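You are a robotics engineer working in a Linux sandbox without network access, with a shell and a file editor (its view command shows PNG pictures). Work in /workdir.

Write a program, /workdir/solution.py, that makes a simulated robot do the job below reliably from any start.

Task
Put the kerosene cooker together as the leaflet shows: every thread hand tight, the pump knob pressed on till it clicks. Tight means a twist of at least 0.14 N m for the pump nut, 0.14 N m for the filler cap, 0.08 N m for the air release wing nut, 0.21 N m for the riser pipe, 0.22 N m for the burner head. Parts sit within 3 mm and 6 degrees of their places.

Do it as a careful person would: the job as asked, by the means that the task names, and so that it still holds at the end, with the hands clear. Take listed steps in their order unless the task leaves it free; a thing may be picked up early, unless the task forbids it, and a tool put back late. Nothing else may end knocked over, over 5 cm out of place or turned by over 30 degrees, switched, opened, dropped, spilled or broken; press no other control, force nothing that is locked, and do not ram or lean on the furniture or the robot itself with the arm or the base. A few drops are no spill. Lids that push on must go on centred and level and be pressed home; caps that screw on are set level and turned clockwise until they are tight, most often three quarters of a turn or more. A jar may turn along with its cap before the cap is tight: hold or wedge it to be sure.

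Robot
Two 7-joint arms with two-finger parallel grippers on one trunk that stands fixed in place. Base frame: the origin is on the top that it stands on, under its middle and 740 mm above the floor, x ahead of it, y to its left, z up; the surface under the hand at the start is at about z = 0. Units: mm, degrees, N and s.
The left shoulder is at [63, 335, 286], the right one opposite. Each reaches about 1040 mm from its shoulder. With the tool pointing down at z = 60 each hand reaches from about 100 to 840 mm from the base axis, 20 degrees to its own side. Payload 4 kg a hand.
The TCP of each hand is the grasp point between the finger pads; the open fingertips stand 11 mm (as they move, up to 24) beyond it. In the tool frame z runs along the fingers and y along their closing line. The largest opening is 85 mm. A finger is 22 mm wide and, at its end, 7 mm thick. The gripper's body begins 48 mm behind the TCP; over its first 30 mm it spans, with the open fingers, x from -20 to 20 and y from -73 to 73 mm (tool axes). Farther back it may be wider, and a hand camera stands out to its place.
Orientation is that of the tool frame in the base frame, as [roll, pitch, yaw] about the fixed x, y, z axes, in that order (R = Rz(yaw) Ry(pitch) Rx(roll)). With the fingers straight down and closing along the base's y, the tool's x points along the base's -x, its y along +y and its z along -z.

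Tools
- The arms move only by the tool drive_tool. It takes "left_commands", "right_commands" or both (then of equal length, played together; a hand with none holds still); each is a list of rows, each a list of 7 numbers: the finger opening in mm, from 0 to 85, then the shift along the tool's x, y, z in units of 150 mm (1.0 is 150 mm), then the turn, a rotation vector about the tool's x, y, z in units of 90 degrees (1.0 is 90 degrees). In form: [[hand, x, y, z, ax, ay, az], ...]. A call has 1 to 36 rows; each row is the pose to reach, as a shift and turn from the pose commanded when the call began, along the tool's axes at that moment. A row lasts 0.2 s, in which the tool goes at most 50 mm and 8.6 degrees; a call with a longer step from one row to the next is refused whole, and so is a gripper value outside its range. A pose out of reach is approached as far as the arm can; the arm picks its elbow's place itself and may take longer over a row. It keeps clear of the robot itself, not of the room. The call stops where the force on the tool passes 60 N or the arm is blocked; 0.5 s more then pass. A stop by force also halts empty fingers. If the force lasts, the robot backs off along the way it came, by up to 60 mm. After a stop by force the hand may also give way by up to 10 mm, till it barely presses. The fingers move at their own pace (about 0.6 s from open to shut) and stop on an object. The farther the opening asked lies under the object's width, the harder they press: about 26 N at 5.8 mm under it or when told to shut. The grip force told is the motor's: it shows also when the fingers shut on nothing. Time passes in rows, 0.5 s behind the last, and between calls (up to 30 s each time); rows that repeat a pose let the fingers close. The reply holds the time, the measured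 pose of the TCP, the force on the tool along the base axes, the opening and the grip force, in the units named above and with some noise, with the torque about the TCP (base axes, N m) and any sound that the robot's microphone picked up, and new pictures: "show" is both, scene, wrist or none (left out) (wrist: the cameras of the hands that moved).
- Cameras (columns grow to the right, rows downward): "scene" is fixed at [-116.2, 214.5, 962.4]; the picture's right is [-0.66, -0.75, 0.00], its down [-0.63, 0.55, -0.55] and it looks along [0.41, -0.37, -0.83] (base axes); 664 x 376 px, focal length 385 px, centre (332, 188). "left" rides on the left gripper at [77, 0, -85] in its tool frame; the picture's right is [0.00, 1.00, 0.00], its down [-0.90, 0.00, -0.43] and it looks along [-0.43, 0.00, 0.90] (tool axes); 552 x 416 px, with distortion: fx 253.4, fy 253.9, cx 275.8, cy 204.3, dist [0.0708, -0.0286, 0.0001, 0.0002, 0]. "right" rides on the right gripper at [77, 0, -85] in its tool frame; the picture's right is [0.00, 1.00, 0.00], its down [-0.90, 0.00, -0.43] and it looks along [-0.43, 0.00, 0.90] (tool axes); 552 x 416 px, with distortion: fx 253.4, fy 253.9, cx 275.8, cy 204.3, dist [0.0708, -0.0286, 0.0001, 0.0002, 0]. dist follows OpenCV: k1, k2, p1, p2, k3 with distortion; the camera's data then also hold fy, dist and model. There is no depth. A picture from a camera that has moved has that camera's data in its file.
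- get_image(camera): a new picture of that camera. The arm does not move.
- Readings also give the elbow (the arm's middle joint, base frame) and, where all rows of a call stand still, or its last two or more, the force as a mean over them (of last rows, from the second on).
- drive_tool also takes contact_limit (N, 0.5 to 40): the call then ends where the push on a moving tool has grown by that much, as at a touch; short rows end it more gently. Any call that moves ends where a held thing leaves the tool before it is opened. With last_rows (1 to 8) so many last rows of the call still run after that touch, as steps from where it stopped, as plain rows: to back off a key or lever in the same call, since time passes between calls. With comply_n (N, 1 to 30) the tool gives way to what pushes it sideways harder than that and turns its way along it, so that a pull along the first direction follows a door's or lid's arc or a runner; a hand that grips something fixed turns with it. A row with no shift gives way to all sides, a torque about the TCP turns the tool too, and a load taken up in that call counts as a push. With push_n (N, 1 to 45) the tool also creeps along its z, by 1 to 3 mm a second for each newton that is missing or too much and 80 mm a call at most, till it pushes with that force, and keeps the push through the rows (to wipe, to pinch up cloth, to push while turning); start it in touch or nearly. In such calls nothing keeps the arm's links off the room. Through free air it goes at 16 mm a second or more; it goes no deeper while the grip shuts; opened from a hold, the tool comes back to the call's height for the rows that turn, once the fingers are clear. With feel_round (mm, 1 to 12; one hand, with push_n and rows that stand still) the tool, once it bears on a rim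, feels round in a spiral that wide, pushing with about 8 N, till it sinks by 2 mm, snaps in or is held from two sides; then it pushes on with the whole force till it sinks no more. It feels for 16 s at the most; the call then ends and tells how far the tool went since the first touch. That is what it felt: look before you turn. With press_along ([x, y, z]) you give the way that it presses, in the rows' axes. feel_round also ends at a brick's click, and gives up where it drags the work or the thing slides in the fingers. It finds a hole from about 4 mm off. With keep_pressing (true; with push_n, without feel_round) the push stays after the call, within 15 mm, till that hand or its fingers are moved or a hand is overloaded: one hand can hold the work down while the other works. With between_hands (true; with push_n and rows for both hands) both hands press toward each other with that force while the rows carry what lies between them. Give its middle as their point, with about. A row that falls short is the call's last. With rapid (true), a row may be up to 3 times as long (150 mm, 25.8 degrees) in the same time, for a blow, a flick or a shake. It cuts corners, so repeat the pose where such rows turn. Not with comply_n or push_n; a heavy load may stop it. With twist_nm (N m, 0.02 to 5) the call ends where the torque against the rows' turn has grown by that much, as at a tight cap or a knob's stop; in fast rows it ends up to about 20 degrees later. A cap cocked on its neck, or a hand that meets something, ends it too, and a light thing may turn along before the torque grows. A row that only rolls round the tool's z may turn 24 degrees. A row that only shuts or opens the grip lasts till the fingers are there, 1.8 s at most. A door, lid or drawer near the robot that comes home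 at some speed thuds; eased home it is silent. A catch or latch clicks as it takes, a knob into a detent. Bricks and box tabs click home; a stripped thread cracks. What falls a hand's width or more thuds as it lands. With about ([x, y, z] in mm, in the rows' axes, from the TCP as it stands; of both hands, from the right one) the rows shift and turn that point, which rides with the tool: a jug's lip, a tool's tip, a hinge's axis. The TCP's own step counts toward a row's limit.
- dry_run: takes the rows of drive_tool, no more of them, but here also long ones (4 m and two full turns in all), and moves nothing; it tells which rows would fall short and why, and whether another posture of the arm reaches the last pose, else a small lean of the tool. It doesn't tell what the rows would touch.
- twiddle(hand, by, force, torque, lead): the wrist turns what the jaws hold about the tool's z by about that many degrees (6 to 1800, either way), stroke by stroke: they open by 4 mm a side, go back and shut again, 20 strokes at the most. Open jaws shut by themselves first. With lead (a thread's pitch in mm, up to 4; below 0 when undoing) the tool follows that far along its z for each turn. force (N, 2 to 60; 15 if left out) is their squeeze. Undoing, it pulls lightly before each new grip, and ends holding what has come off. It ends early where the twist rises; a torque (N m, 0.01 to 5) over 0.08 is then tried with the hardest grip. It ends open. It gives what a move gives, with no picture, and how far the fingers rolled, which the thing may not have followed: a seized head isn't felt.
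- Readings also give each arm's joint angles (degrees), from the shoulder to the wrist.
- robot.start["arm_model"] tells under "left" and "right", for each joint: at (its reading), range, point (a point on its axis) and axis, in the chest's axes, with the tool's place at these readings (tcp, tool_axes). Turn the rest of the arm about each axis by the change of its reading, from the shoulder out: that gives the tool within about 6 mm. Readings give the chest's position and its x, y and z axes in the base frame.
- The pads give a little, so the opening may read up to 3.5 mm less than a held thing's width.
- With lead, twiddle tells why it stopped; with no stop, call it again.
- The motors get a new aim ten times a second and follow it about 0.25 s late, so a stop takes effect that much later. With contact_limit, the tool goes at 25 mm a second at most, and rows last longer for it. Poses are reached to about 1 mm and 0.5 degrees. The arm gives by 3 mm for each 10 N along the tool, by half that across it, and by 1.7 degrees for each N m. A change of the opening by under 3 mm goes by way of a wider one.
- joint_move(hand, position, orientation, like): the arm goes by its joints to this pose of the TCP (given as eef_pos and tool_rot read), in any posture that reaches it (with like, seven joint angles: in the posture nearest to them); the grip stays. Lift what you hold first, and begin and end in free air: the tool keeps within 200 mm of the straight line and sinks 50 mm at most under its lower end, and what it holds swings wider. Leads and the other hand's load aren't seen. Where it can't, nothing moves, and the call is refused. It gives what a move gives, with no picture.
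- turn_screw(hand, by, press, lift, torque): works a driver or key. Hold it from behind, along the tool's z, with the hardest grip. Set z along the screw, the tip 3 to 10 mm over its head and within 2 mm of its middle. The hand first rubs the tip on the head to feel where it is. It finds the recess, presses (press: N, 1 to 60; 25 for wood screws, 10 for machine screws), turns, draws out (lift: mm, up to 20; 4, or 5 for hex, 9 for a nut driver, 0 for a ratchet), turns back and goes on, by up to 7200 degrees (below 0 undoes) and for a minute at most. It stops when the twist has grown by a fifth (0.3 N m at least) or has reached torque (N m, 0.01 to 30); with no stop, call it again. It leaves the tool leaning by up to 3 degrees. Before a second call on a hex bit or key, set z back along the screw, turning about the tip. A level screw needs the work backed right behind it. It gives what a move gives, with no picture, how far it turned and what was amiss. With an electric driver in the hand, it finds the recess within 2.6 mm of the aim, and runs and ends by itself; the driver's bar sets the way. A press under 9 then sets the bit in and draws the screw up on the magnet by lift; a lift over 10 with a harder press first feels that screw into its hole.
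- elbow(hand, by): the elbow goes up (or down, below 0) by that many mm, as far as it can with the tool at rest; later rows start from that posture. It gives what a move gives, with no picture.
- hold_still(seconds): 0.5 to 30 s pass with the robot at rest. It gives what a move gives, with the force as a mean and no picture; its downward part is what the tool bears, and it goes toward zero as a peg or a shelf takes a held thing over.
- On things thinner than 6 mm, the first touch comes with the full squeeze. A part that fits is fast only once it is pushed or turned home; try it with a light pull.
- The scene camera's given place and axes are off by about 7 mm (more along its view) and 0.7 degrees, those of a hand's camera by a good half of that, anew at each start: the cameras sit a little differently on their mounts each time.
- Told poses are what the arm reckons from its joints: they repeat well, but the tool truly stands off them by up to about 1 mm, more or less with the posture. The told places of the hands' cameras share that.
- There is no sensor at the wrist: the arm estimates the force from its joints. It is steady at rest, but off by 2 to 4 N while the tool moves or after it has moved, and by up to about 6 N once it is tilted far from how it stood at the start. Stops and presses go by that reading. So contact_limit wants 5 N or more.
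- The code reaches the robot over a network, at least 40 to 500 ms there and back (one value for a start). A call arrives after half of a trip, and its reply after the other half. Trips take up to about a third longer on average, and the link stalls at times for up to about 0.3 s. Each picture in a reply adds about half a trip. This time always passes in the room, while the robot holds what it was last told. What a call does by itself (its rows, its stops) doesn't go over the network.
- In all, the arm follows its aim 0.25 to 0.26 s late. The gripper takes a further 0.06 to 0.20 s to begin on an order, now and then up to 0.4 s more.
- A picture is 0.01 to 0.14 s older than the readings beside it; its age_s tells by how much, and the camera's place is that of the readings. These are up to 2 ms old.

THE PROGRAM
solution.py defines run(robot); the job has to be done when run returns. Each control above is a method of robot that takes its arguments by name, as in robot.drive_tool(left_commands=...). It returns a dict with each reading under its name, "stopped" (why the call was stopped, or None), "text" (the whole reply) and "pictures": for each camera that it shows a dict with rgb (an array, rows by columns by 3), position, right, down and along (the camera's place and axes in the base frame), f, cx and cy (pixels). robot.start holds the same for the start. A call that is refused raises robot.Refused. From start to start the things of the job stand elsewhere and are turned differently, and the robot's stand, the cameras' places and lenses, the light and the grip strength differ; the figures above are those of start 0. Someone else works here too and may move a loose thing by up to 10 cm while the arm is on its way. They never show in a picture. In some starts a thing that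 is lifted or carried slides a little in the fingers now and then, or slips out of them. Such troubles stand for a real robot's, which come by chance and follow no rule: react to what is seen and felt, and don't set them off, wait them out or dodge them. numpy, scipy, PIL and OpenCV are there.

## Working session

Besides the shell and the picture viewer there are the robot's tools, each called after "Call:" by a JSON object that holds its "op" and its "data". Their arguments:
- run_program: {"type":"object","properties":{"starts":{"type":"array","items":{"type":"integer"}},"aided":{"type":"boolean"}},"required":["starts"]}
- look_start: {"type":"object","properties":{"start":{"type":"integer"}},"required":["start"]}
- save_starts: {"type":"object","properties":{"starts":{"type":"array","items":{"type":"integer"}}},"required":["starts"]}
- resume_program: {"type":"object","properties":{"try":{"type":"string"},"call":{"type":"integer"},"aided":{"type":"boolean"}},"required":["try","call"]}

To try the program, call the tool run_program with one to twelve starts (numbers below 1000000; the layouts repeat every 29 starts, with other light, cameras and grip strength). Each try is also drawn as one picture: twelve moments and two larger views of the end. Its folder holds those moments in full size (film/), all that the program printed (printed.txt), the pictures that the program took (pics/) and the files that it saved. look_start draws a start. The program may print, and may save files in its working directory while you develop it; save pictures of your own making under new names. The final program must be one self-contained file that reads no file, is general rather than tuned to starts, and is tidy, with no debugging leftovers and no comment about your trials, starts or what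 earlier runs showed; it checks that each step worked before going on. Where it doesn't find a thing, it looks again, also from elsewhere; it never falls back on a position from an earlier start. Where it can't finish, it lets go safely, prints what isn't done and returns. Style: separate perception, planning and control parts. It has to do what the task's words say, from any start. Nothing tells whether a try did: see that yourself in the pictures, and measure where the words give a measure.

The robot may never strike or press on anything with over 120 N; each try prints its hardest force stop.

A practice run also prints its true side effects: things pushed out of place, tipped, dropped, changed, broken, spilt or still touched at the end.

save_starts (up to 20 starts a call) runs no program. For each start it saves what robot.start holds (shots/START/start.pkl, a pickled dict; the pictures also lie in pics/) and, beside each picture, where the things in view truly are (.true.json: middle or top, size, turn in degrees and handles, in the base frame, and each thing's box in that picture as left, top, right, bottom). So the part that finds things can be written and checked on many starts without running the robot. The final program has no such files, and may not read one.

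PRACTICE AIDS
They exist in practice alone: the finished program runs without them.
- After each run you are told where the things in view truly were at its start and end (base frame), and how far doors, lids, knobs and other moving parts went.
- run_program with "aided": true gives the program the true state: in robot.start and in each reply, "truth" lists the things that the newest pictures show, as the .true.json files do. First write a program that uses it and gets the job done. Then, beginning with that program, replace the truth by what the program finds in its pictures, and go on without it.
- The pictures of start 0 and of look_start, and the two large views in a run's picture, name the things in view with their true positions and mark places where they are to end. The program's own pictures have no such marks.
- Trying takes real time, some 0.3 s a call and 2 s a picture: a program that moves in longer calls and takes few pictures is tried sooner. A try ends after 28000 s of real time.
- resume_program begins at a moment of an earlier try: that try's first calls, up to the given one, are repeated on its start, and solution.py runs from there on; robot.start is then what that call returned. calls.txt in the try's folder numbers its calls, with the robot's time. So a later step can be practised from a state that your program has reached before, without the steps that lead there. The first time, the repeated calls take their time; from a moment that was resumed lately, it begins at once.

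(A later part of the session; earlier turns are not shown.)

```bash
cd /workdir; cat src/k_grasp.py; cat src/c_kinds.py
```

```text
LEANS = (0, *(side * lean for lean in (8, 16, 25, 35, 42, 50, 58, 75, 90, 122, 130, 138, 145, 165)
              for side in (-1, 1)), 180)
PICK_GAP, SEAT_GAP = 15.0, 7.0      # by how much the open fingers clear a part, on the table and on the cooker
STAND_OFFS = (120, 95, 70)          # how far from a part the hand stops to look at it
HOVER = 25.0                        # how far above its entry a part stops to be lined up


@dataclass(frozen=True, eq=False)
class Grip:
    hold: Hold
    pose: np.ndarray    # of the tool, in the part's frame
    merit: float        # the share of the hold that the pads cover well


@lru_cache(maxsize=None)
def grips(hold, lean):
    """The ways to close on a hold with the tool leaning from the part's axis by some degrees, the best first."""
    axes = turn(Y, lean) @ turn(X, 180)
    across, along = axes[:3, 0], axes[:3, 2]
    if abs(lean) < 60:
        ends = lattice(span(14, 2), [0], hold.floor + 11 * abs(across[2]) + np.arange(hold.high - hold.floor))
    else:
        ends = lattice(span(14, 1), [0], np.arange(hold.low - 6, hold.high + 6))
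        ends = ends[ends[:, 0] * np.sign(along[0]) + 11 * abs(across[0]) < hold.width / 2 + 0.5]
    band = np.linspace(hold.low, hold.high, 13)[:, None] * Z - ends[:, None]
    sideways, depth = band @ across, -band @ along
    cover = np.clip((11 - np.abs(sideways)) / 5, 0, 1) * np.clip(depth / 2.5, 0, 1) * (depth < 36)
    merits = cover.mean(1) - 0.01 * np.abs(sideways.mean(1)) - 0.001 * depth.mean(1)
    frame = turn(Z, hold.frame[0]) @ shift(y=hold.frame[1])
    return [Grip(hold, frame @ shift(*ends[k] - fingertip(hold.width) * along) @ axes, merits[k])
            for k in np.argsort(-merits) if merits[k] > hold.least and (hold.is_end or abs(lean) == 90)]


def turning_width(kind, hold):
    """How far apart the fingers must be to turn around a part."""
    return hold.width if hold.is_round else 2 * kind.hull[:, 0].max()


def squared_up(pose):
    """The same pose of a round part, turned about its axis so that its y is level."""
    up = pose[2, :3]
    return pose @ turn(Z, heading(up)) if math.hypot(up[0], up[1]) > 0.01 else pose


def turned_like(kind, pose, like):
    """The same pose of a part, turned about its axis to be as near as it can to another."""
    spin = heading(pose[:3, :3].T @ like[:3, 0])
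    return pose @ turn(Z, spin - wrapped(spin, kind.period) if kind.period else spin)


@dataclass
class Plan:
    """How an arm takes a part and where it brings it: to its seat, or to a spot on the table for a better grip."""
    cost: float
    linkage: Linkage
    grip: Grip
    part: np.ndarray            # the pose of the part, turned about its axis as the grip needs it
    spot: np.ndarray = None     # its pose on the table, if it doesn't go to its seat

    def __lt__(self, other):
        return self.cost < other.cost


class Planner:
    """Finds grips that fit both where a part lies and where it goes."""

    def __init__(self, room, linkages):
        self.room, self.linkages = room, linkages
        self.shunned = []   # the arms and poses of the tool with which an attempt has failed
        self.made_way = {}  # for each arm, points of the other in some postures in which that can wait
        self.outlooks = {}

    def stand_off(self, linkage, tool):
        return next(filter(None, (posture(linkage, tool @ shift(z=-back)) for back in STAND_OFFS)), None)

    def lift_needed(self, kind, part):
        """How far a part has to rise to clear what stands around it."""
        tallest = self.room.height_around(part[:3, 3], kind.radius + 100)
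        return max(60, tallest + 25 - carry(part, kind.hull)[:, 2].min())

    def stance(self, linkage, kind, part, grip, gap):
        """What speaks against a hand holding a part at a pose, coming or leaving; infinite if it can't."""
        room, tool, width = self.room, part @ grip.pose, min(85.0, grip.hold.width + gap)
        hand, here = carry(tool, hand_points(width)), posture(linkage, tool)
        back = here and self.stand_off(linkage, tool)
        if not back or hand[:, 2].min() < 0.5 or hand[hand_points(width)[:, 2] < -20, 2].min() < 8:
            return math.inf
        clear, spare = math.inf, -math.inf
        for others in self.made_way[linkage]:
            if spare < 25:
                spare = max(spare, min(robot_gap(linkage, end.joints, width, others) for end in (here, back)))
        for pose, opening in ((tool, width), (tool, grip.hold.width), (tool @ shift(z=-50), width)):
            clear = min(clear, room.clearance(pose, opening)) if clear > 0.5 and spare > -12 else 0
        if clear <= 0.5:
            return math.inf
        needed = self.lift_needed(kind, part)
        top = raised(linkage, tool, needed)
        short = needed - (top.pose[2, 3] - tool[2, 3] if top else 0)
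        distrust = sum(1.5 * max(0.0, 1 - pose_gap(tool, pose, radius) / 400)
                       for arm, pose in self.shunned for radius in ((200, 0) if arm is linkage else (200,)))
        trespass = room.trespass(np.concatenate([hand, carry(back.pose, hand_points(width))]))
        return (3 / (1 + clear) + max(0.0, 1 - spare / 25) + 0.1 * trespass
                + short / 25 + (STAND_OFFS[0] - np.linalg.norm((back.pose - tool)[:3, 3])) / 50
                + abs(here.joints[6]) / 300 + 0.2 * (abs(here.joints[5]) < 15) + distrust)

    def picks(self, linkage, thing, hold, lean):
        """For each grip of that lean that can take the part: the cost, and the part's pose as the grip needs it."""
        kind, ways, best = thing.kind, grips(hold, lean), {}
        overhang = flat_distance(carry(thing.pose, (hold.low + hold.high) / 2 * Z), thing.middle)
        corners = np.concatenate([pad.corners for pad in pads(hold.width)])
        tips = np.array([carry(grip.pose, corners) for grip in ways]).reshape(-1, 3)
        for spin in np.arange(0, 360, kind.period or 15) if ways else ():
            part = (thing.pose if kind.period else squared_up(thing.pose)) @ turn(Z, spin)
            points = carry(part, tips)
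            fits = (points[:, 2] - floor_under(points, self.room.things)).reshape(len(ways), -1).min(1) > 0.9
            if fits.any():
                grip = ways[np.argmax(fits)]
                cost = self.stance(linkage, kind, part, grip, PICK_GAP) + 3 * (1 - grip.merit) + overhang / 15
                cost += abs((part @ grip.pose)[2, 1]) + max(0.0, tilt_of(part @ grip.pose @ turn(X, 180)) - 35) / 20
                if cost < best.get(grip, (math.inf,))[0]:
                    best[grip] = cost, part
        return best

    def seating(self, linkage, grip, step, tank):
        """The cost of seating a part, its turn about its axis as it goes on, and the sweep of a screwing stroke."""
        kind, pitch = step.kind, 10 if step.thread else step.kind.period or 15
        seat = tank @ step.place @ shift(z=1 if step.thread else 2.5)
        gap = SEAT_GAP + (turning_width(kind, grip.hold) - grip.hold.width if step.thread else 0)
        spins = np.arange(0, 360, pitch)
        costs = np.array([self.stance(linkage, kind, seat @ turn(Z, spin), grip, gap) for spin in spins])
        hover = tank @ shift(*step.at, step.entry + HOVER + 5)
        starts = np.array([0 if posture(linkage, hover @ turn(Z, spin) @ grip.pose) else math.inf for spin in spins])
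        if not step.thread:
            return (costs + starts).min(), spins[np.argmin(costs + starts)], 0
        best = math.inf, 0, 0
        for sweep in range(40, 241, pitch) if grip.hold.is_round else (kind.period,):
            worst = np.max([np.roll(costs, k) for k in range(sweep // pitch + 1)], axis=0) + starts + 100 / sweep
            best = min(best, (worst.min(), spins[np.argmin(worst)], sweep))
        return best

    def spots(self, linkage, thing, finishers):
        """Open places on the table that this arm reaches with ease, and so does one that can seat the part."""
        cells = self.room.cells
        awkward = [np.maximum(0, np.abs(flat_distances(cells, arm.foot) - 440) - 130) for arm in (linkage, *finishers)]
        room = self.room.elbow_room()
        worth = np.minimum(room, 80 + thing.kind.radius) - awkward[0] - np.min(awkward[1:], axis=0)
        worth -= 0.02 * flat_distances(cells, thing.middle)
        worth += 0.4 * np.minimum(0, cdist(cells, self.room.feet[:, :2]).min(1) - 280)
        worth[room < thing.kind.radius + 8] = -math.inf
        for _ in range(3):
            if worth.max() > -120:
                spot = cells[np.argmax(worth)]
                worth[flat_distances(cells, spot) < 90] = -math.inf
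                yield spot

    def outlook(self, thing):
        """How much harder than usual it will be to take a lying part with a grip that can raise it."""
        key = thing.pose.round(1).tobytes()
        if key not in self.outlooks:
            lean = min(LEANS, key=lambda lean: abs(tilt_of(thing.pose) - 40 - lean))
            holds = [hold for hold in thing.kind.holds if hold.steepest > 0]
            costs = [cost for linkage, hold, side in itertools.product(self.linkages, holds, (1, -1))
                     for cost, _ in self.picks(linkage, thing, hold, side * (lean if hold.is_end else 90)).values()]
            self.outlooks[key] = np.clip(min(costs, default=math.inf) - 4, 0, 15)
        return self.outlooks[key]

    def staging(self, linkage, grip, thing, tilts, spots):
        """The cost of setting a part down at one of some tilts, and its pose there."""
        kind, best = thing.kind, (math.inf, None)
        for tilt in tilts:
            lying = turn(grip.pose[:3, 1], tilt)
            slant = tilt_of(lying @ grip.pose @ turn(X, 180))
            for (rank, spot), spin in itertools.product(enumerate(spots), range(0, 360, 30)) if slant < 60 else ():
                axes = turn(Z, spin) @ lying
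                radial = abs(axes[:2, 2] @ unit(spot - linkage.foot[:2]))
                cost = abs(tilt) / 30 + 0.2 * rank + max(0.0, slant - 35) / 20 + 2 * radial
                if cost < best[0]:
                    part = settled(kind, shift(*spot) @ axes @ shift(*-kind.middle), self.room.things)
                    cost += self.stance(linkage, kind, part, grip, SEAT_GAP)
                    if tilt and cost < best[0]:
                        cost += self.outlook(Thing(kind, part))
                    best = min(best, (cost, part), key=lambda entry: entry[0])
        return best

    def stowing(self, linkage, grip, kind, holes):
        """The cost of standing a rod in one of some holes, and its pose there."""
        parts = [shift(*hole) @ turn(Z, spin) for hole in holes for spin in range(0, 360, 15)]
        return min(((2 + self.stance(linkage, kind, part, grip, SEAT_GAP), part) for part in parts),
                   key=lambda entry: entry[0], default=(math.inf, None))

    def choose(self, thing, step, tank, most_tilt, last_used):
        """The best plan for a part, or None; it may be set down on the way at any tilt up to `most_tilt`."""
        self.room.refresh(without=thing)
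        kind, self.outlooks = thing.kind, {}
        for linkage, other in itertools.permutations(self.linkages):
            waiting = parkings(self.room, other, linkage)[::7]
            self.made_way[linkage] = [skeleton(other, goal.joints)[0] for goal in waiting] or [column(other)]
        seating = lru_cache(maxsize=None)(lambda linkage, grip: self.seating(linkage, grip, step, tank)[0])
        tilts = sorted({side * rest for rest in kind.rests for side in (1, -1) if rest <= most_tilt})
        holes = free_holes(self.room.things) if kind in RODS and not in_rack(thing, self.room.things) else []

        @lru_cache(maxsize=None)
        def spots(linkage):
            able = ([arm for arm in self.linkages if seating(arm, grip) < math.inf]
                    for lean in LEANS[:7] for grip in grips(kind.holds[0], lean)[:1])
            return list(self.spots(linkage, thing, next(filter(None, able), self.linkages)))

        best = Plan(math.inf, None, None, None)
        for lean, hold, linkage in itertools.product(LEANS, kind.holds, self.linkages):
            direct = abs(lean) / (2.5 if step.thread else 4 if 0 in tilts else 12) + 0.5 * (linkage is not last_used)
            if abs(lean) > hold.steepest or kind in SMALL_PARTS and 1 < tilt_of(thing.pose) < 45:
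                direct = math.inf
            staged = 5 + abs(lean) / 40 if tilts or holes else math.inf
            if min(direct, staged) + 0.6 < best.cost and abs(abs(lean) - tilt_of(thing.pose)) < 62:
                for grip, (cost, part) in self.picks(linkage, thing, hold, lean).items():
                    if cost + direct < best.cost:
                        best = min(best, Plan(cost + direct + seating(linkage, grip), linkage, grip, part))
                    if cost + staged < best.cost:
                        extra, spot = min(self.staging(linkage, grip, thing, tilts, spots(linkage)),
                                          self.stowing(linkage, grip, kind, holes if direct < math.inf else []),
                                          key=lambda entry: entry[0])
                        best = min(best, Plan(cost + staged + extra, linkage, grip, part, spot))
        self.room.refresh()
        return best if best.cost < math.inf else None


# =============================================================================
# Models: the parts and the leaflet
# =============================================================================

@dataclass(frozen=True)
class Hold:
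    """A stretch of a part that the pads can close on, along the z of `frame` and across its y."""
    low: float
    high: float
    width: float
    floor: float                # the fingers stay above this height of the upright part
    frame: tuple = (0, 0)       # its bearing, and how far along its y it lies from the part's axis
    is_round: bool = True
    least: float = 0.2          # the share of it that the pads have to cover
    steepest: float = 60        # the most that the tool may lean from the part's axis to mount it; below 0 if it can't
    is_end: bool = True         # if not, the hand can only come square to the part


@dataclass(frozen=True)
class Thread:
    travel: float       # from resting on the thread to seated
    pitch: float
    tight: float        # N m


@dataclass(eq=False)
class Kind:
    """A kind of thing. Its frame has the origin under its middle and z up when it stands as in the cooker."""
    name: str
    solids: list
    colour: tuple               # logarithms of green / red and green / blue, and of brightness against the table
    holds: tuple = ()
    rests: tuple = (0,)         # the tilts at which it can lie still
    period: float = 0.0         # the turn about z after which it looks the same; 0 if it is round
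    filling: tuple = ()         # solids that take up room but whose edges can't be foretold
    plain: float = 0.5          # the share of it that shows its own colour in any light
    polished: bool = False      # it shows its own colour only where it doesn't mirror the table

    @cached_property
    def skin(self):
        size = np.ptp(skin_of(self.solids, 10)[0], axis=0).prod() ** (1 / 3)
        return skin_of(self.solids, np.clip(size / 14, 2.0, 5.0))

    @cached_property
    def points(self):
        rims = [solid.edges(np.array([1.0, 2.0, height]), 3.0)[0] for solid in self.solids for height in (-900, 900)]
        return np.concatenate([self.skin[0], *rims, *(solid.skin(3.0)[0] for solid in self.filling)])

    @cached_property
    def hull(self):
        return self.points[ConvexHull(self.points).vertices]

    @cached_property
    def height(self):
        return self.points[:, 2].max()

    @cached_property
    def middle(self):
        return self.height / 2 * Z

    @cached_property
    def radius(self):
        return np.linalg.norm(self.hull - self.middle, axis=1).max()


@dataclass(eq=False)
class Thing:
    kind: Kind
    pose: np.ndarray
    quality: float = 1.0        # how well the pictures bear it out, from 0 to 1
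    edges: int = 0              # how many points of its edges they showed
    views: tuple = ()           # the near views among them

    @property
    def is_level(self):
        return min(tilt_of(self.pose), 180 - tilt_of(self.pose)) < 1

    @property
    def evidence(self):
        return self.quality * self.edges ** 0.3 * (1 if tilt_of(self.pose) < 1 else 0.92)

    @property
    def points(self):
        return carry(self.pose, self.kind.points)

    @property
    def middle(self):
        return carry(self.pose, self.kind.middle)

    @property
    def body(self):
        return self.kind.solids, self.pose


BRASS, WOOD, IRON = (-0.27, 0.75, -0.2), (-0.25, 0.28, -0.27), (-0.02, 0.02, -0.6)
PUMP_AT, FILLER_AT, AIR_AT = (54, 0), (-54, 0), (0, -56)
SOCKETS = [tuple(97 * bearing(45 + 90 * k)[:2]) for k in range(4)]

TANK = Kind("tank", [
    post([(70, 10), (80, 14), (84, 20), (85, 28), (85, 50), (83.5, 57), (79, 63), (70, 68), (50, 73), (25, 76),
          (1, 77)]),
    post([(14.4, 50), (14.4, 103), (10.5, 103), (10.5, 113), (7.6, 113), (7.6, 52)], PUMP_AT),
    post([(15.6, 50), (15.6, 85), (11.6, 85), (11.6, 95), (8.8, 95), (8.8, 52)], FILLER_AT),
    post([(13, 50), (13, 85.4), (4, 85.4), (4, 93.7)]),
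    post([(7.5, 50), (7.5, 85.1), (3, 85.1), (3, 92.4)], AIR_AT),
    *(post([(9.5, 0), (9.5, 75), (7.6, 75), (6, 73), (6, 20)], at) for at in SOCKETS)], BRASS, period=360)
BOARD = Kind("parts board", [Plate(rectangle(-150, 150, 0, 8), -135, 135)], WOOD, period=180)
STAND = Kind("washer's stand", [Plate(rectangle(-15, 15, 0, 8), -6, 6)], WOOD, period=180)
RACK = Kind("rod holder", [Plate(rectangle(-130, 130, 0, 40), -28, 28)], WOOD, period=180)
RACK_HOLES = [(52.0 * k, 0.0, 6.0) for k in range(-2, 3)]

WASHER = Kind("fibre washer", [Lathe(rectangle(5.5, 12.1, 0, 3))], (-0.56, 0.31, -0.28), (Hold(0, 3, 24.2, -2),))
CUP_OUTLINE = [(6.3, 0), (7.4, 3), (7.4, 9.5), (6.6, 13.5)]
CUP = Kind("plunger's leather cup", [post(CUP_OUTLINE)], (-0.45, 0.25, -0.55))
PLUNGER = Kind("pump plunger", [post([*CUP_OUTLINE, (3, 13.5), (3, 78), (1.8, 80)])], (-0.03, 0.05, -0.2),
               (Hold(60, 78, 6, 58, least=0.12, steepest=90),), (93,), plain=0.28)
WING = [(6.4, 12.5), (12.6, 18), (12.6, 25.4), (9.8, 28)]
WING_NUT = Kind("air release wing nut",
                [post([(5.7, 0), (6.4, 12.5)]), Plate([*WING, *((-x, z) for x, z in reversed(WING))], -2, 2)],
                BRASS, (Hold(14, 28, 4, 14, is_round=False), Hold(14, 28, 25.2, 1.5, (90, 0), False, 0.12, -1)),
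                (0, 100), 180)
FILLER_CAP = Kind("filler cap", [Lathe([(0, 10), (12, 10), (12, 0), (17.3, 0), (17.3, 14), (14.1, 17), (0, 17)])],
                  (-1.0, 0.1, -0.7), (Hold(0, 14, 34.6, 4),), (0, 90, 180))
PUMP_NUT = Kind("pump nut", [Lathe([(3.1, 10), (11, 10), (11, 0), (15.9, 0), (15.9, 15), (3.1, 15)])],
                BRASS, (Hold(0, 15, 31.8, 3),), (0, 90, 180))
KNOB = Kind("pump knob", [post([(4, 8), (4, 0), (7.6, 0), (7.6, 8.7), (13, 12.3), (13, 20.3), (9.1, 25)])],
            (-0.02, 0.02, -0.76), (Hold(12.3, 20.3, 26, 9),), (0, 68, 90, 180))
RISER = Kind("riser pipe",
             [post([(13.6, 0), (13.6, 14), (6.7, 14), (6.7, 46.8), (10.4, 46.8), (10.4, 50), (4.4, 50), (4.4, 63)])],
             BRASS, (Hold(0, 14, 27.2, 3),), (0, 94))
DISH = Kind("priming dish", [Lathe([(5.6, 0), (25, 0), (26, 12.7), (24.5, 12.7), (23.6, 2.7), (5.6, 2.7)])],
            (-0.54, 0.39, -0.4), (Hold(0, 13, 52, 2),), (0, 180))
HEAD = Kind("burner head", [post([(11.6, 0), (11.6, 16), (7, 19)]),
                            post([(24.8, 35.6), (24.8, 46.2), (22.3, 46.2), (22.3, 39), (9.1, 39), (9.1, 52.2)])],
            (-0.2, 0.32, -0.4), (Hold(36, 46, 50, 32),), (0, 71, 162), filling=(post([(10, 18), (17, 25), (17, 36)]),))
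INNER_CAP = Kind("inner burner cap",
                 [Lathe([(0, 18), (9.7, 18), (9.7, 0), (13.5, 0), (13.5, 18.4), (8, 20.3), (0, 21)])],
                 (0.04, 0.0, -0.13), (Hold(0, 18.4, 27, 9),), (0, 90, 180), polished=True)
OUTER_CAP = Kind("outer burner cap", [Lathe([(0, 25), (18, 25), (18, 0), (21, 0), (20.2, 25.6), (12, 28.3), (0, 29)])],
                 IRON, (Hold(0, 26, 42, 12),), (0, 90, 180))
LEG = Kind("cooker leg", [post([(6, 0), (6, 185), (3.5, 185), (3.5, 193), (1, 199)])], (0.22, -0.25, -0.7),
           (Hold(155, 182, 12, 155, least=0.15), Hold(86, 113, 12, 86, least=0.3, steepest=90, is_end=False),
            *(Hold(low, low + 27, 12, low, least=0.3, steepest=-1, is_end=False) for low in (120, 52, 18))), (90,))
PAN_SUPPORT = Kind("pan support", [
    Lathe(rectangle(88, 105, 0, 3)), *(Lathe(rectangle(4, 11, 0, 4), at) for at in SOCKETS),
    *(Plate([(88, 3), (104, 3), (104, 22), (40, 22), (40, 13)], -2, 2, turn(Z, 90 * k)) for k in range(4))], IRON,
    tuple(Hold(13, 22, 64, 8, (0, y), False) for y in (-72, 72)), period=90)
RODS = {LEG: LEG, PLUNGER: CUP}     # each with the piece of it whose colour gives it away when it is astray
SMALL_PARTS = (WASHER, WING_NUT, FILLER_CAP, PUMP_NUT, KNOB, RISER, DISH, HEAD, INNER_CAP, OUTER_CAP)


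@dataclass(frozen=True)
class Step:
    """A step of the leaflet; heights are those of the part's foot over the table."""
    kind: Kind
    at: tuple
    entry: float        # clear above what it goes onto
    seat: float         # home
    thread: Thread = None

    @property
    def place(self):
        return shift(*self.at, self.seat)

    @property
    def needs_force(self):
        return self.thread is not None or self.kind is KNOB

    @property
    def rest(self):
        """Where the part comes to rest when it is merely lowered."""
        return self.seat + self.thread.travel if self.thread else self.seat

    @property
    def give(self):
        """How much higher than that it may seem to stop."""
        return {WING_NUT: 5, KNOB: 8.5, PLUNGER: 20, LEG: 20}.get(self.kind, 2 if self.thread else 4)


STEPS = (
    Step(WASHER, (0, 0), 94, 86),
    Step(PLUNGER, PUMP_AT, 113, 78),
    Step(WING_NUT, AIR_AT, 93, 86, Thread(6.0, 1.0, 0.08)),
    Step(FILLER_CAP, FILLER_AT, 95, 86, Thread(4.5, 1.5, 0.14)),
    Step(PUMP_NUT, PUMP_AT, 158, 104, Thread(4.5, 1.5, 0.14)),
    Step(KNOB, PUMP_AT, 158, 149),
    Step(RISER, (0, 0), 94, 89, Thread(4.5, 1.5, 0.21)),
    Step(DISH, (0, 0), 152, 139),
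    Step(HEAD, (0, 0), 152, 141, Thread(4.58, 1.5, 0.22)),
    Step(INNER_CAP, (0, 0), 193, 181),
    Step(OUTER_CAP, (0, 0), 202, 181),
    *(Step(LEG, at, 75, 30) for at in SOCKETS),
    Step(PAN_SUPPORT, (0, 0), 229, 216))
```

View /tmp/v.png

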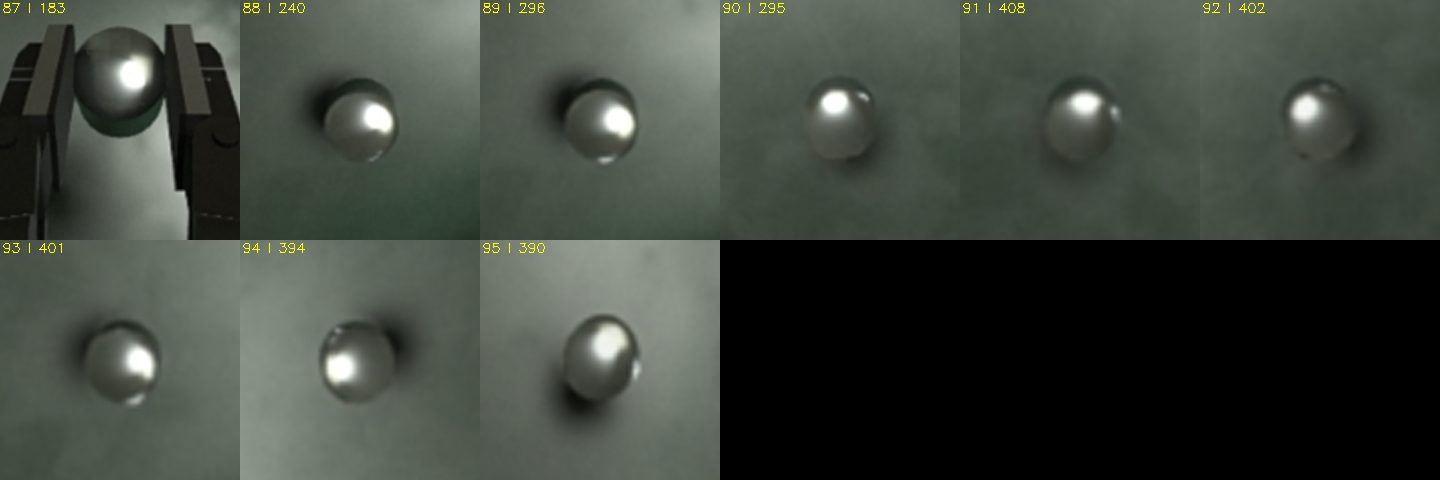

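```bash
cd /workdir; cat src/d_view.py; cat rp.py
```

```text
# =============================================================================
# Perception: pictures, and fitting models to them
# =============================================================================

TABLE_TINT = np.float32([0.23, 0.10])


class Lens:
    """Where a camera sits on what carries it, and how it sees the colour of the table."""

    def __init__(self, mount):
        self.mount, self.table = mount, None

    def learn_table(self, views):
        tints = np.concatenate([view.tint[view.open > 0] for view in views])
        self.table = np.median(tints[tints[:, 0] > 0.7 * np.percentile(tints[:, 0], 92)], axis=0)


def camera_pose(picture):
    axes = np.array([picture["right"], picture["down"], picture["along"]]).T
    return pose_of(picture["position"], Rotation.from_matrix(axes).as_matrix())


class View:
    """A picture, with the pose of the tool that carried the camera and the opening of its fingers."""

    def __init__(self, picture, lens, tool=np.eye(4), width=None):
        self.lens, self.tool, self.width = lens, tool, width
        self.focal = np.array([picture["f"], picture.get("fy", picture["f"])])
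        self.centre = np.array([picture["cx"], picture["cy"]]) - 0.5
        self.radial = np.array(picture.get("dist", (0, 0)))[:2]
        self.rgb = blur(np.asarray(picture["rgb"], np.float32), 0.6)
        self.open = np.zeros(self.rgb.shape[:2], np.uint8)
        self.open[3:-3, 3:-3] = 255

    @property
    def pose(self):
        return self.tool @ self.lens.mount

    @property
    def eye(self):
        return self.pose[:3, 3]

    def project(self, points):
        local = carry(inverse(self.pose), points)
        xy = np.clip(local[..., :2] / np.maximum(local[..., 2:], 1e-3), -4, 4)
        r2 = np.minimum((xy ** 2).sum(-1, keepdims=True), 2.2)
        return xy * (1 + self.radial[0] * r2 + self.radial[1] * r2 ** 2) * self.focal + self.centre

    def rays(self, pixels):
        bent = (np.asarray(pixels, float) - self.centre) / self.focal
        xy = bent
        for _ in range(5):
            r2 = (xy ** 2).sum(-1, keepdims=True)
            xy = bent / (1 + self.radial[0] * r2 + self.radial[1] * r2 ** 2)
        return unit(np.concatenate([xy, np.ones_like(xy[..., :1])], -1)) @ self.pose[:3, :3].T

    def on_plane(self, pixels, height):
        rays = self.rays(pixels)
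        return self.eye + rays * (height - self.eye[2]) / np.minimum(rays[..., 2:], -1e-3)

    def shows(self, pixels):
        return sample(self.open, pixels) > 250

    def silhouette(self, clouds, margin):
        """A mask over the convex hulls of some sets of points."""
        mask = np.zeros_like(self.open)
        for cloud in clouds:
            hull = cv2.convexHull(np.round(self.project(cloud) * 8).astype(np.int32))
            cv2.fillConvexPoly(mask, hull, 255, shift=3)
        return cv2.dilate(mask, disc(margin)) > 0

    def mask_fingers(self):
        self.open[self.silhouette([carry(self.tool, plate.corners) for plate in fingers(self.width)], 2)] = 0
        return self

    @property
    def tint(self):
        """The logarithms of green over red and of green over blue."""
        logs = np.log(blur(self.rgb, 1.0) + 6)
        return logs[..., 1:2] - logs[..., ::2]

    @cached_property
    def bare(self):
        """A mask of the bare table: patches of its colour, with the glare that they shade into."""
        green, blue = np.moveaxis(self.tint - self.lens.table * [0, 1], 2, 0).astype(np.float32)
        green /= self.lens.table[0]
        bright = np.log(blur(self.rgb[..., 1], 1.0) + 25)
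        steep = [np.hypot(*np.gradient(blur(image, 1.0))) for image in (green, bright)]
        smooth = self.open * ((green > 0.15) & (np.abs(blue) < 0.17) & (steep[0] < 0.045) & (steep[1] < 0.05))
        count, patches = cv2.connectedComponents(cv2.morphologyEx(smooth, cv2.MORPH_OPEN, disc(3)), connectivity=4)
        sure = ndimage.mean(green > 0.78, patches, np.arange(count)) > 0.3
        sure[0] = False
        return cv2.dilate(np.uint8(255) * sure[patches], disc(1))

    @cached_property
    def colour(self):
        """The tint against grey, and the logarithm of the brightness against that of the table nearby."""
        bright, bare = np.log(self.rgb[..., 1] + 6), np.float32(self.bare[::8, ::8] > 0)
        level = (blur(bare * bright[::8, ::8], 7) + 0.01 * np.median(bright)) / (blur(bare, 7) + 0.01)
        shade = bright - cv2.resize(level, bright.shape[::-1])
        return np.dstack([self.tint - self.lens.table + TABLE_TINT, shade]).astype(np.float32)

    @cached_property
    def flow(self):
        """The strength of edges with twice their direction, as two channels."""
        gx, gy = (cv2.Sobel(self.rgb, cv2.CV_32F, *d, scale=0.25) for d in ((1, 0), (0, 1)))
        tensor = np.dstack([(gx * gx - gy * gy).sum(2), 2 * (gx * gy).sum(2)])
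        tensor /= (self.rgb.mean(2, keepdims=True) + 40) ** 2
        tensor /= np.linalg.norm(tensor, axis=2, keepdims=True) + 0.12 ** 2
        return blur(tensor * (self.open[..., None] > 0), 1.0)


def blur(image, sigma):
    return cv2.GaussianBlur(image, (0, 0), sigma)


def disc(radius):
    return cv2.getStructuringElement(cv2.MORPH_ELLIPSE, (2 * radius + 1,) * 2)


def sample(image, pixels):
    """The image at an array of pixel positions, interpolated."""
    flat = np.asarray(pixels, np.float32).reshape(-1, 2)
    count = len(flat)
    grid = np.zeros((count // 512 + 1, 512, 2), np.float32)
    grid.reshape(-1, 2)[:count] = flat
    values = cv2.remap(image, grid, None, cv2.INTER_LINEAR).reshape(-1, *image.shape[2:])[:count]
    return values.reshape(np.shape(pixels)[:-1] + image.shape[2:])


def contour(view, solids, pose, others=(), spacing=2.5):
    """A body's visible edge points and outward directions in its own frame, and their pixels and normals."""
    eye = carry(inverse(pose), view.eye)
    step = spacing * np.linalg.norm(eye) / view.focal[0]
    points, tangents, outward = map(np.concatenate, zip(*(solid.edges(eye, step) for solid in solids)))
    pixels = view.project(carry(pose, points))
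    keep = view.shows(pixels)
    keep[keep] = ~hidden(carry(pose, points + 0.25 * outward)[keep], view.eye, [(solids, pose), *others])
    points, pixels = points[keep], pixels[keep]
    along = unit(view.project(carry(pose, points + 0.1 * tangents[keep])) - pixels)
    return points, outward[keep], pixels, along[:, ::-1] * [1, -1]


def edge_match(view, solids, pose, trials, others, spacing):
    """How well a body's edges meet the picture's at each of some poses near the given one: (sums, count)."""
    points, _, _, normals = contour(view, solids, pose, others, spacing)
    wanted = np.c_[normals[:, 0] ** 2 - normals[:, 1] ** 2, 2 * normals.prod(1)]
    return (sample(view.flow, view.project(spread(trials, points))) * wanted).sum((1, 2)), len(points)


def contrast(colours, others, scale=0.08):
    """How clearly some colours differ from others, from 0 to 1."""
    off = (((colours - others) / scale) ** 2).sum(-1)
    return off / (off + 1)


def sheen_match(views, kind, pose, trials):
    """How much a patch looks like a polished part, at each of some poses near the given one.

    That is grey wherever it mirrors the room, and stands on plain ground that doesn't look like itself."""
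    points, normals = (values[::5] for values in kind.skin)
    body, matches = [(kind.solids, np.eye(4))], []
    for view in views:
        eye = carry(inverse(pose), view.eye)
        sight = unit(eye - points)
        facing = (sight * normals).sum(1, keepdims=True)
        upward = (2 * facing * normals - sight) @ pose[2, :3] > 0.25
        mirror = points[(facing[:, 0] > 0.2) & upward & ~hidden(points + 0.3 * normals, eye, body)]
        rim, outward = contour(view, kind.solids, pose, spacing=3)[:2]
        halo = rim + (2 + 2 * np.linalg.norm(eye) / view.focal[0]) * outward
        halo = halo[~hidden(halo + 40 * unit(halo - eye), eye, body)]
        clouds = [cloud[view.shows(view.project(carry(pose, cloud)))] for cloud in (mirror, halo)]
        if min(map(len, clouds)) > 2:
            inside, around = (sample(view.colour, view.project(spread(trials, cloud))) for cloud in clouds)
            own, ground = (np.median(colours, axis=1, keepdims=True) for colours in (inside, around))
            grey = np.exp(-0.5 * (np.linalg.norm(inside[..., :2], axis=-1) / 0.16) ** 2)
            alike = 1 - contrast(around, own, (0.06, 0.06, 0.2))
            clutter = np.minimum(contrast(around[..., :2], ground[..., :2]), contrast(around[..., :2], WOOD[:2]) + 0.1)
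            off = np.abs(own[:, 0, 2] - kind.colour[2])
            matches.append(grey.mean(1) - 1.6 * alike.mean(1) - 0.5 * clutter.mean(1) - 0.3 * off)
    return np.maximum(0, np.mean(matches or [np.zeros(len(trials))], axis=0))


def nearest_edges(view, pixels, normals, sigma):
    """For each pixel: how far along its normal the likeliest edge lies, and how clear it is (0 to 1)."""
    steps = span(math.ceil(2.5 * sigma) + 1, 0.5)
    line = pixels[:, None] + steps[:, None] * normals[:, None]
    along = (normals[:, ::-1] * [1, -1])[:, None]
    profile = sum(sample(view.rgb, line + k * along) for k in (-1, 0, 1)) / 3
    slope = np.linalg.norm(profile[:, 2:] - profile[:, :-2], axis=-1) / (profile[:, 1:-1].mean(-1) + 40)
    before, here, after = slope[:, :-2], slope[:, 1:-1], slope[:, 2:]
    clarity = here ** 2 / (here ** 2 + 0.06 ** 2) * ((here >= before) & (here > after)) * view.shows(line[:, 2:-2])
    best = np.argmax(clarity * here ** 0.25 * np.exp(-0.5 * (steps[2:-2] / sigma) ** 2), axis=1)
    pick = np.arange(len(pixels)), best
    fine = (before[pick] - after[pick]) / np.minimum(before[pick] - 2 * here[pick] + after[pick], -1e-9) / 2
    return steps[2:-2][best] + 0.5 * np.clip(fine, -0.5, 0.5), clarity[pick]


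@dataclass
class Fit:
    values: np.ndarray
    support: float      # the share of the model's edges that the pictures confirm
    count: int


def fit_edges(scene, start, slack, sigmas=(3, 2, 1.2, 0.8, 0.8), spacing=2.5, swell=0.01):
    """Adjust some values until the edges of bodies meet those in the pictures.

    scene(values) lists (view, solids, their pose, bodies in front); slack tells how far each value
    is expected to be from its start, and swell how much thicker or thinner the bodies may look."""
    start, slack = np.append(start, 0.0), np.append(slack, swell)
    values = start.copy()
    miss = clarity = np.zeros(0)
    for sigma in sigmas:
        found = []
        for view, solids, pose, others in scene(values[:-1]):
            points, outward, pixels, normals = contour(view, solids, pose, others, spacing)
            offset, clear = nearest_edges(view, pixels, normals, sigma)
            found.append((points, outward, normals, (pixels * normals).sum(1) + offset, clear))

        def misses(trial):
            return np.concatenate([
                (view.project(carry(pose, points + trial[-1] * outward)) * normals).sum(1) - goal
                for (view, _, pose, _), (points, outward, normals, goal, _) in zip(scene(trial[:-1]), found)])

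        clarity, miss = np.concatenate([entry[-1] for entry in found]), misses(values)
        jacobian = np.array([(misses(values + 0.01 * e) - miss) / 0.01 for e in np.eye(len(values))]).T
        for _ in range(4):
            weight = clarity / (1 + (miss / (0.6 * sigma)) ** 2) ** 2
            info = jacobian.T @ (weight[:, None] * jacobian) + np.diag(slack ** -2.0)
            step = -np.linalg.solve(info, jacobian.T @ (weight * miss) + (values - start) / slack ** 2)
            values, miss = values + step, miss + jacobian @ step
    support = float(np.mean(clarity * np.exp(-0.5 * (miss / 0.8) ** 2))) if len(miss) else 0.0
    return Fit(values[:-1], support, len(miss))
# replay loader for runs/*/rec.pkl
exec(open('pre.py').read())
class _U(pickle.Unpickler):
    def persistent_load(s,p):
        return {'kind':lambda:next(k for k in globals().values() if isinstance(k,Kind) and k.name==p[1]),'class':lambda:globals()[p[1]],'robot':lambda:None,'view':lambda:s.rec.view(*p[1:])}[p[0]]()
    def find_class(s,m,n): return globals()[n] if n in globals() and isinstance(globals()[n],type) and globals()[n].__module__==__name__ else super().find_class(m,n)
class Rec:
    """.calls: list of (name, last view no, offset); .get(i) -> args"""
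    def __init__(s,run):
        s.f=open(f'runs/{run}/rec.pkl','rb'); s.raw={}; s.calls=[]; s.states={}; s.lazy=True; last=-1
        while True:
            at=s.f.tell()
            try: r=s._load(s.f)
            except (EOFError,pickle.UnpicklingError): break
            if r[0]=='view': s.raw[r[1]]=r; last=r[1]
            elif r[0]=='call': s.calls.append((r[1],last,at))
            elif r[0]=='state': s.states[r[1]]=r
        s.lazy=False
    def _load(s,f): u=_U(f); u.rec=s; return u.load()
    def view(s,no,mount=None,table=None):
        if s.lazy: s.__dict__.setdefault('lens',{})[no]=(mount,table); return None
        _,_,side,p,tool,width,truth,t=s.raw[no]
        if mount is None: mount,table=s.lens[max([k for k in s.lens if s.raw[k][2]==side],key=lambda k:-abs(k-no))]
        lens=Lens(np.array(mount)); lens.table=None if table is None else np.float32(table)
        v=View({**p,'rgb':cv2.imdecode(np.frombuffer(p['rgb'],np.uint8),1)},lens,tool,width).mask_fingers(); v.no=no; v.truth=truth; v.side=side; v.t=t; return v
    def args(s,name,no):
        at=next(a for n,l,a in s.calls if n==name and l==no); s.f.seek(at); return s._load(s.f)[2]
    def nos(s,name): return [l for n,l,a in s.calls if n==name]
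    def job(s,k):
        import io; return s._load(io.BytesIO(s.states[k][3]))
def true_near(v,kind,p):
    c=[t for t in v.truth or [] if t['name']==kind.name]
    return min(c,key=lambda t:np.linalg.norm(np.array(t['centre'])-p),default=None)
def grid(ims,n):
    h=max(i.shape[0] for i in ims); w=max(i.shape[1] for i in ims); ims=[np.pad(i,((0,h-i.shape[0]),(0,w-i.shape[1]),(0,0))) for i in ims]
    ims+=[np.zeros_like(ims[0])]*(-len(ims)%n); return np.vstack([np.hstack(ims[k:k+n]) for k in range(0,len(ims),n)])
```

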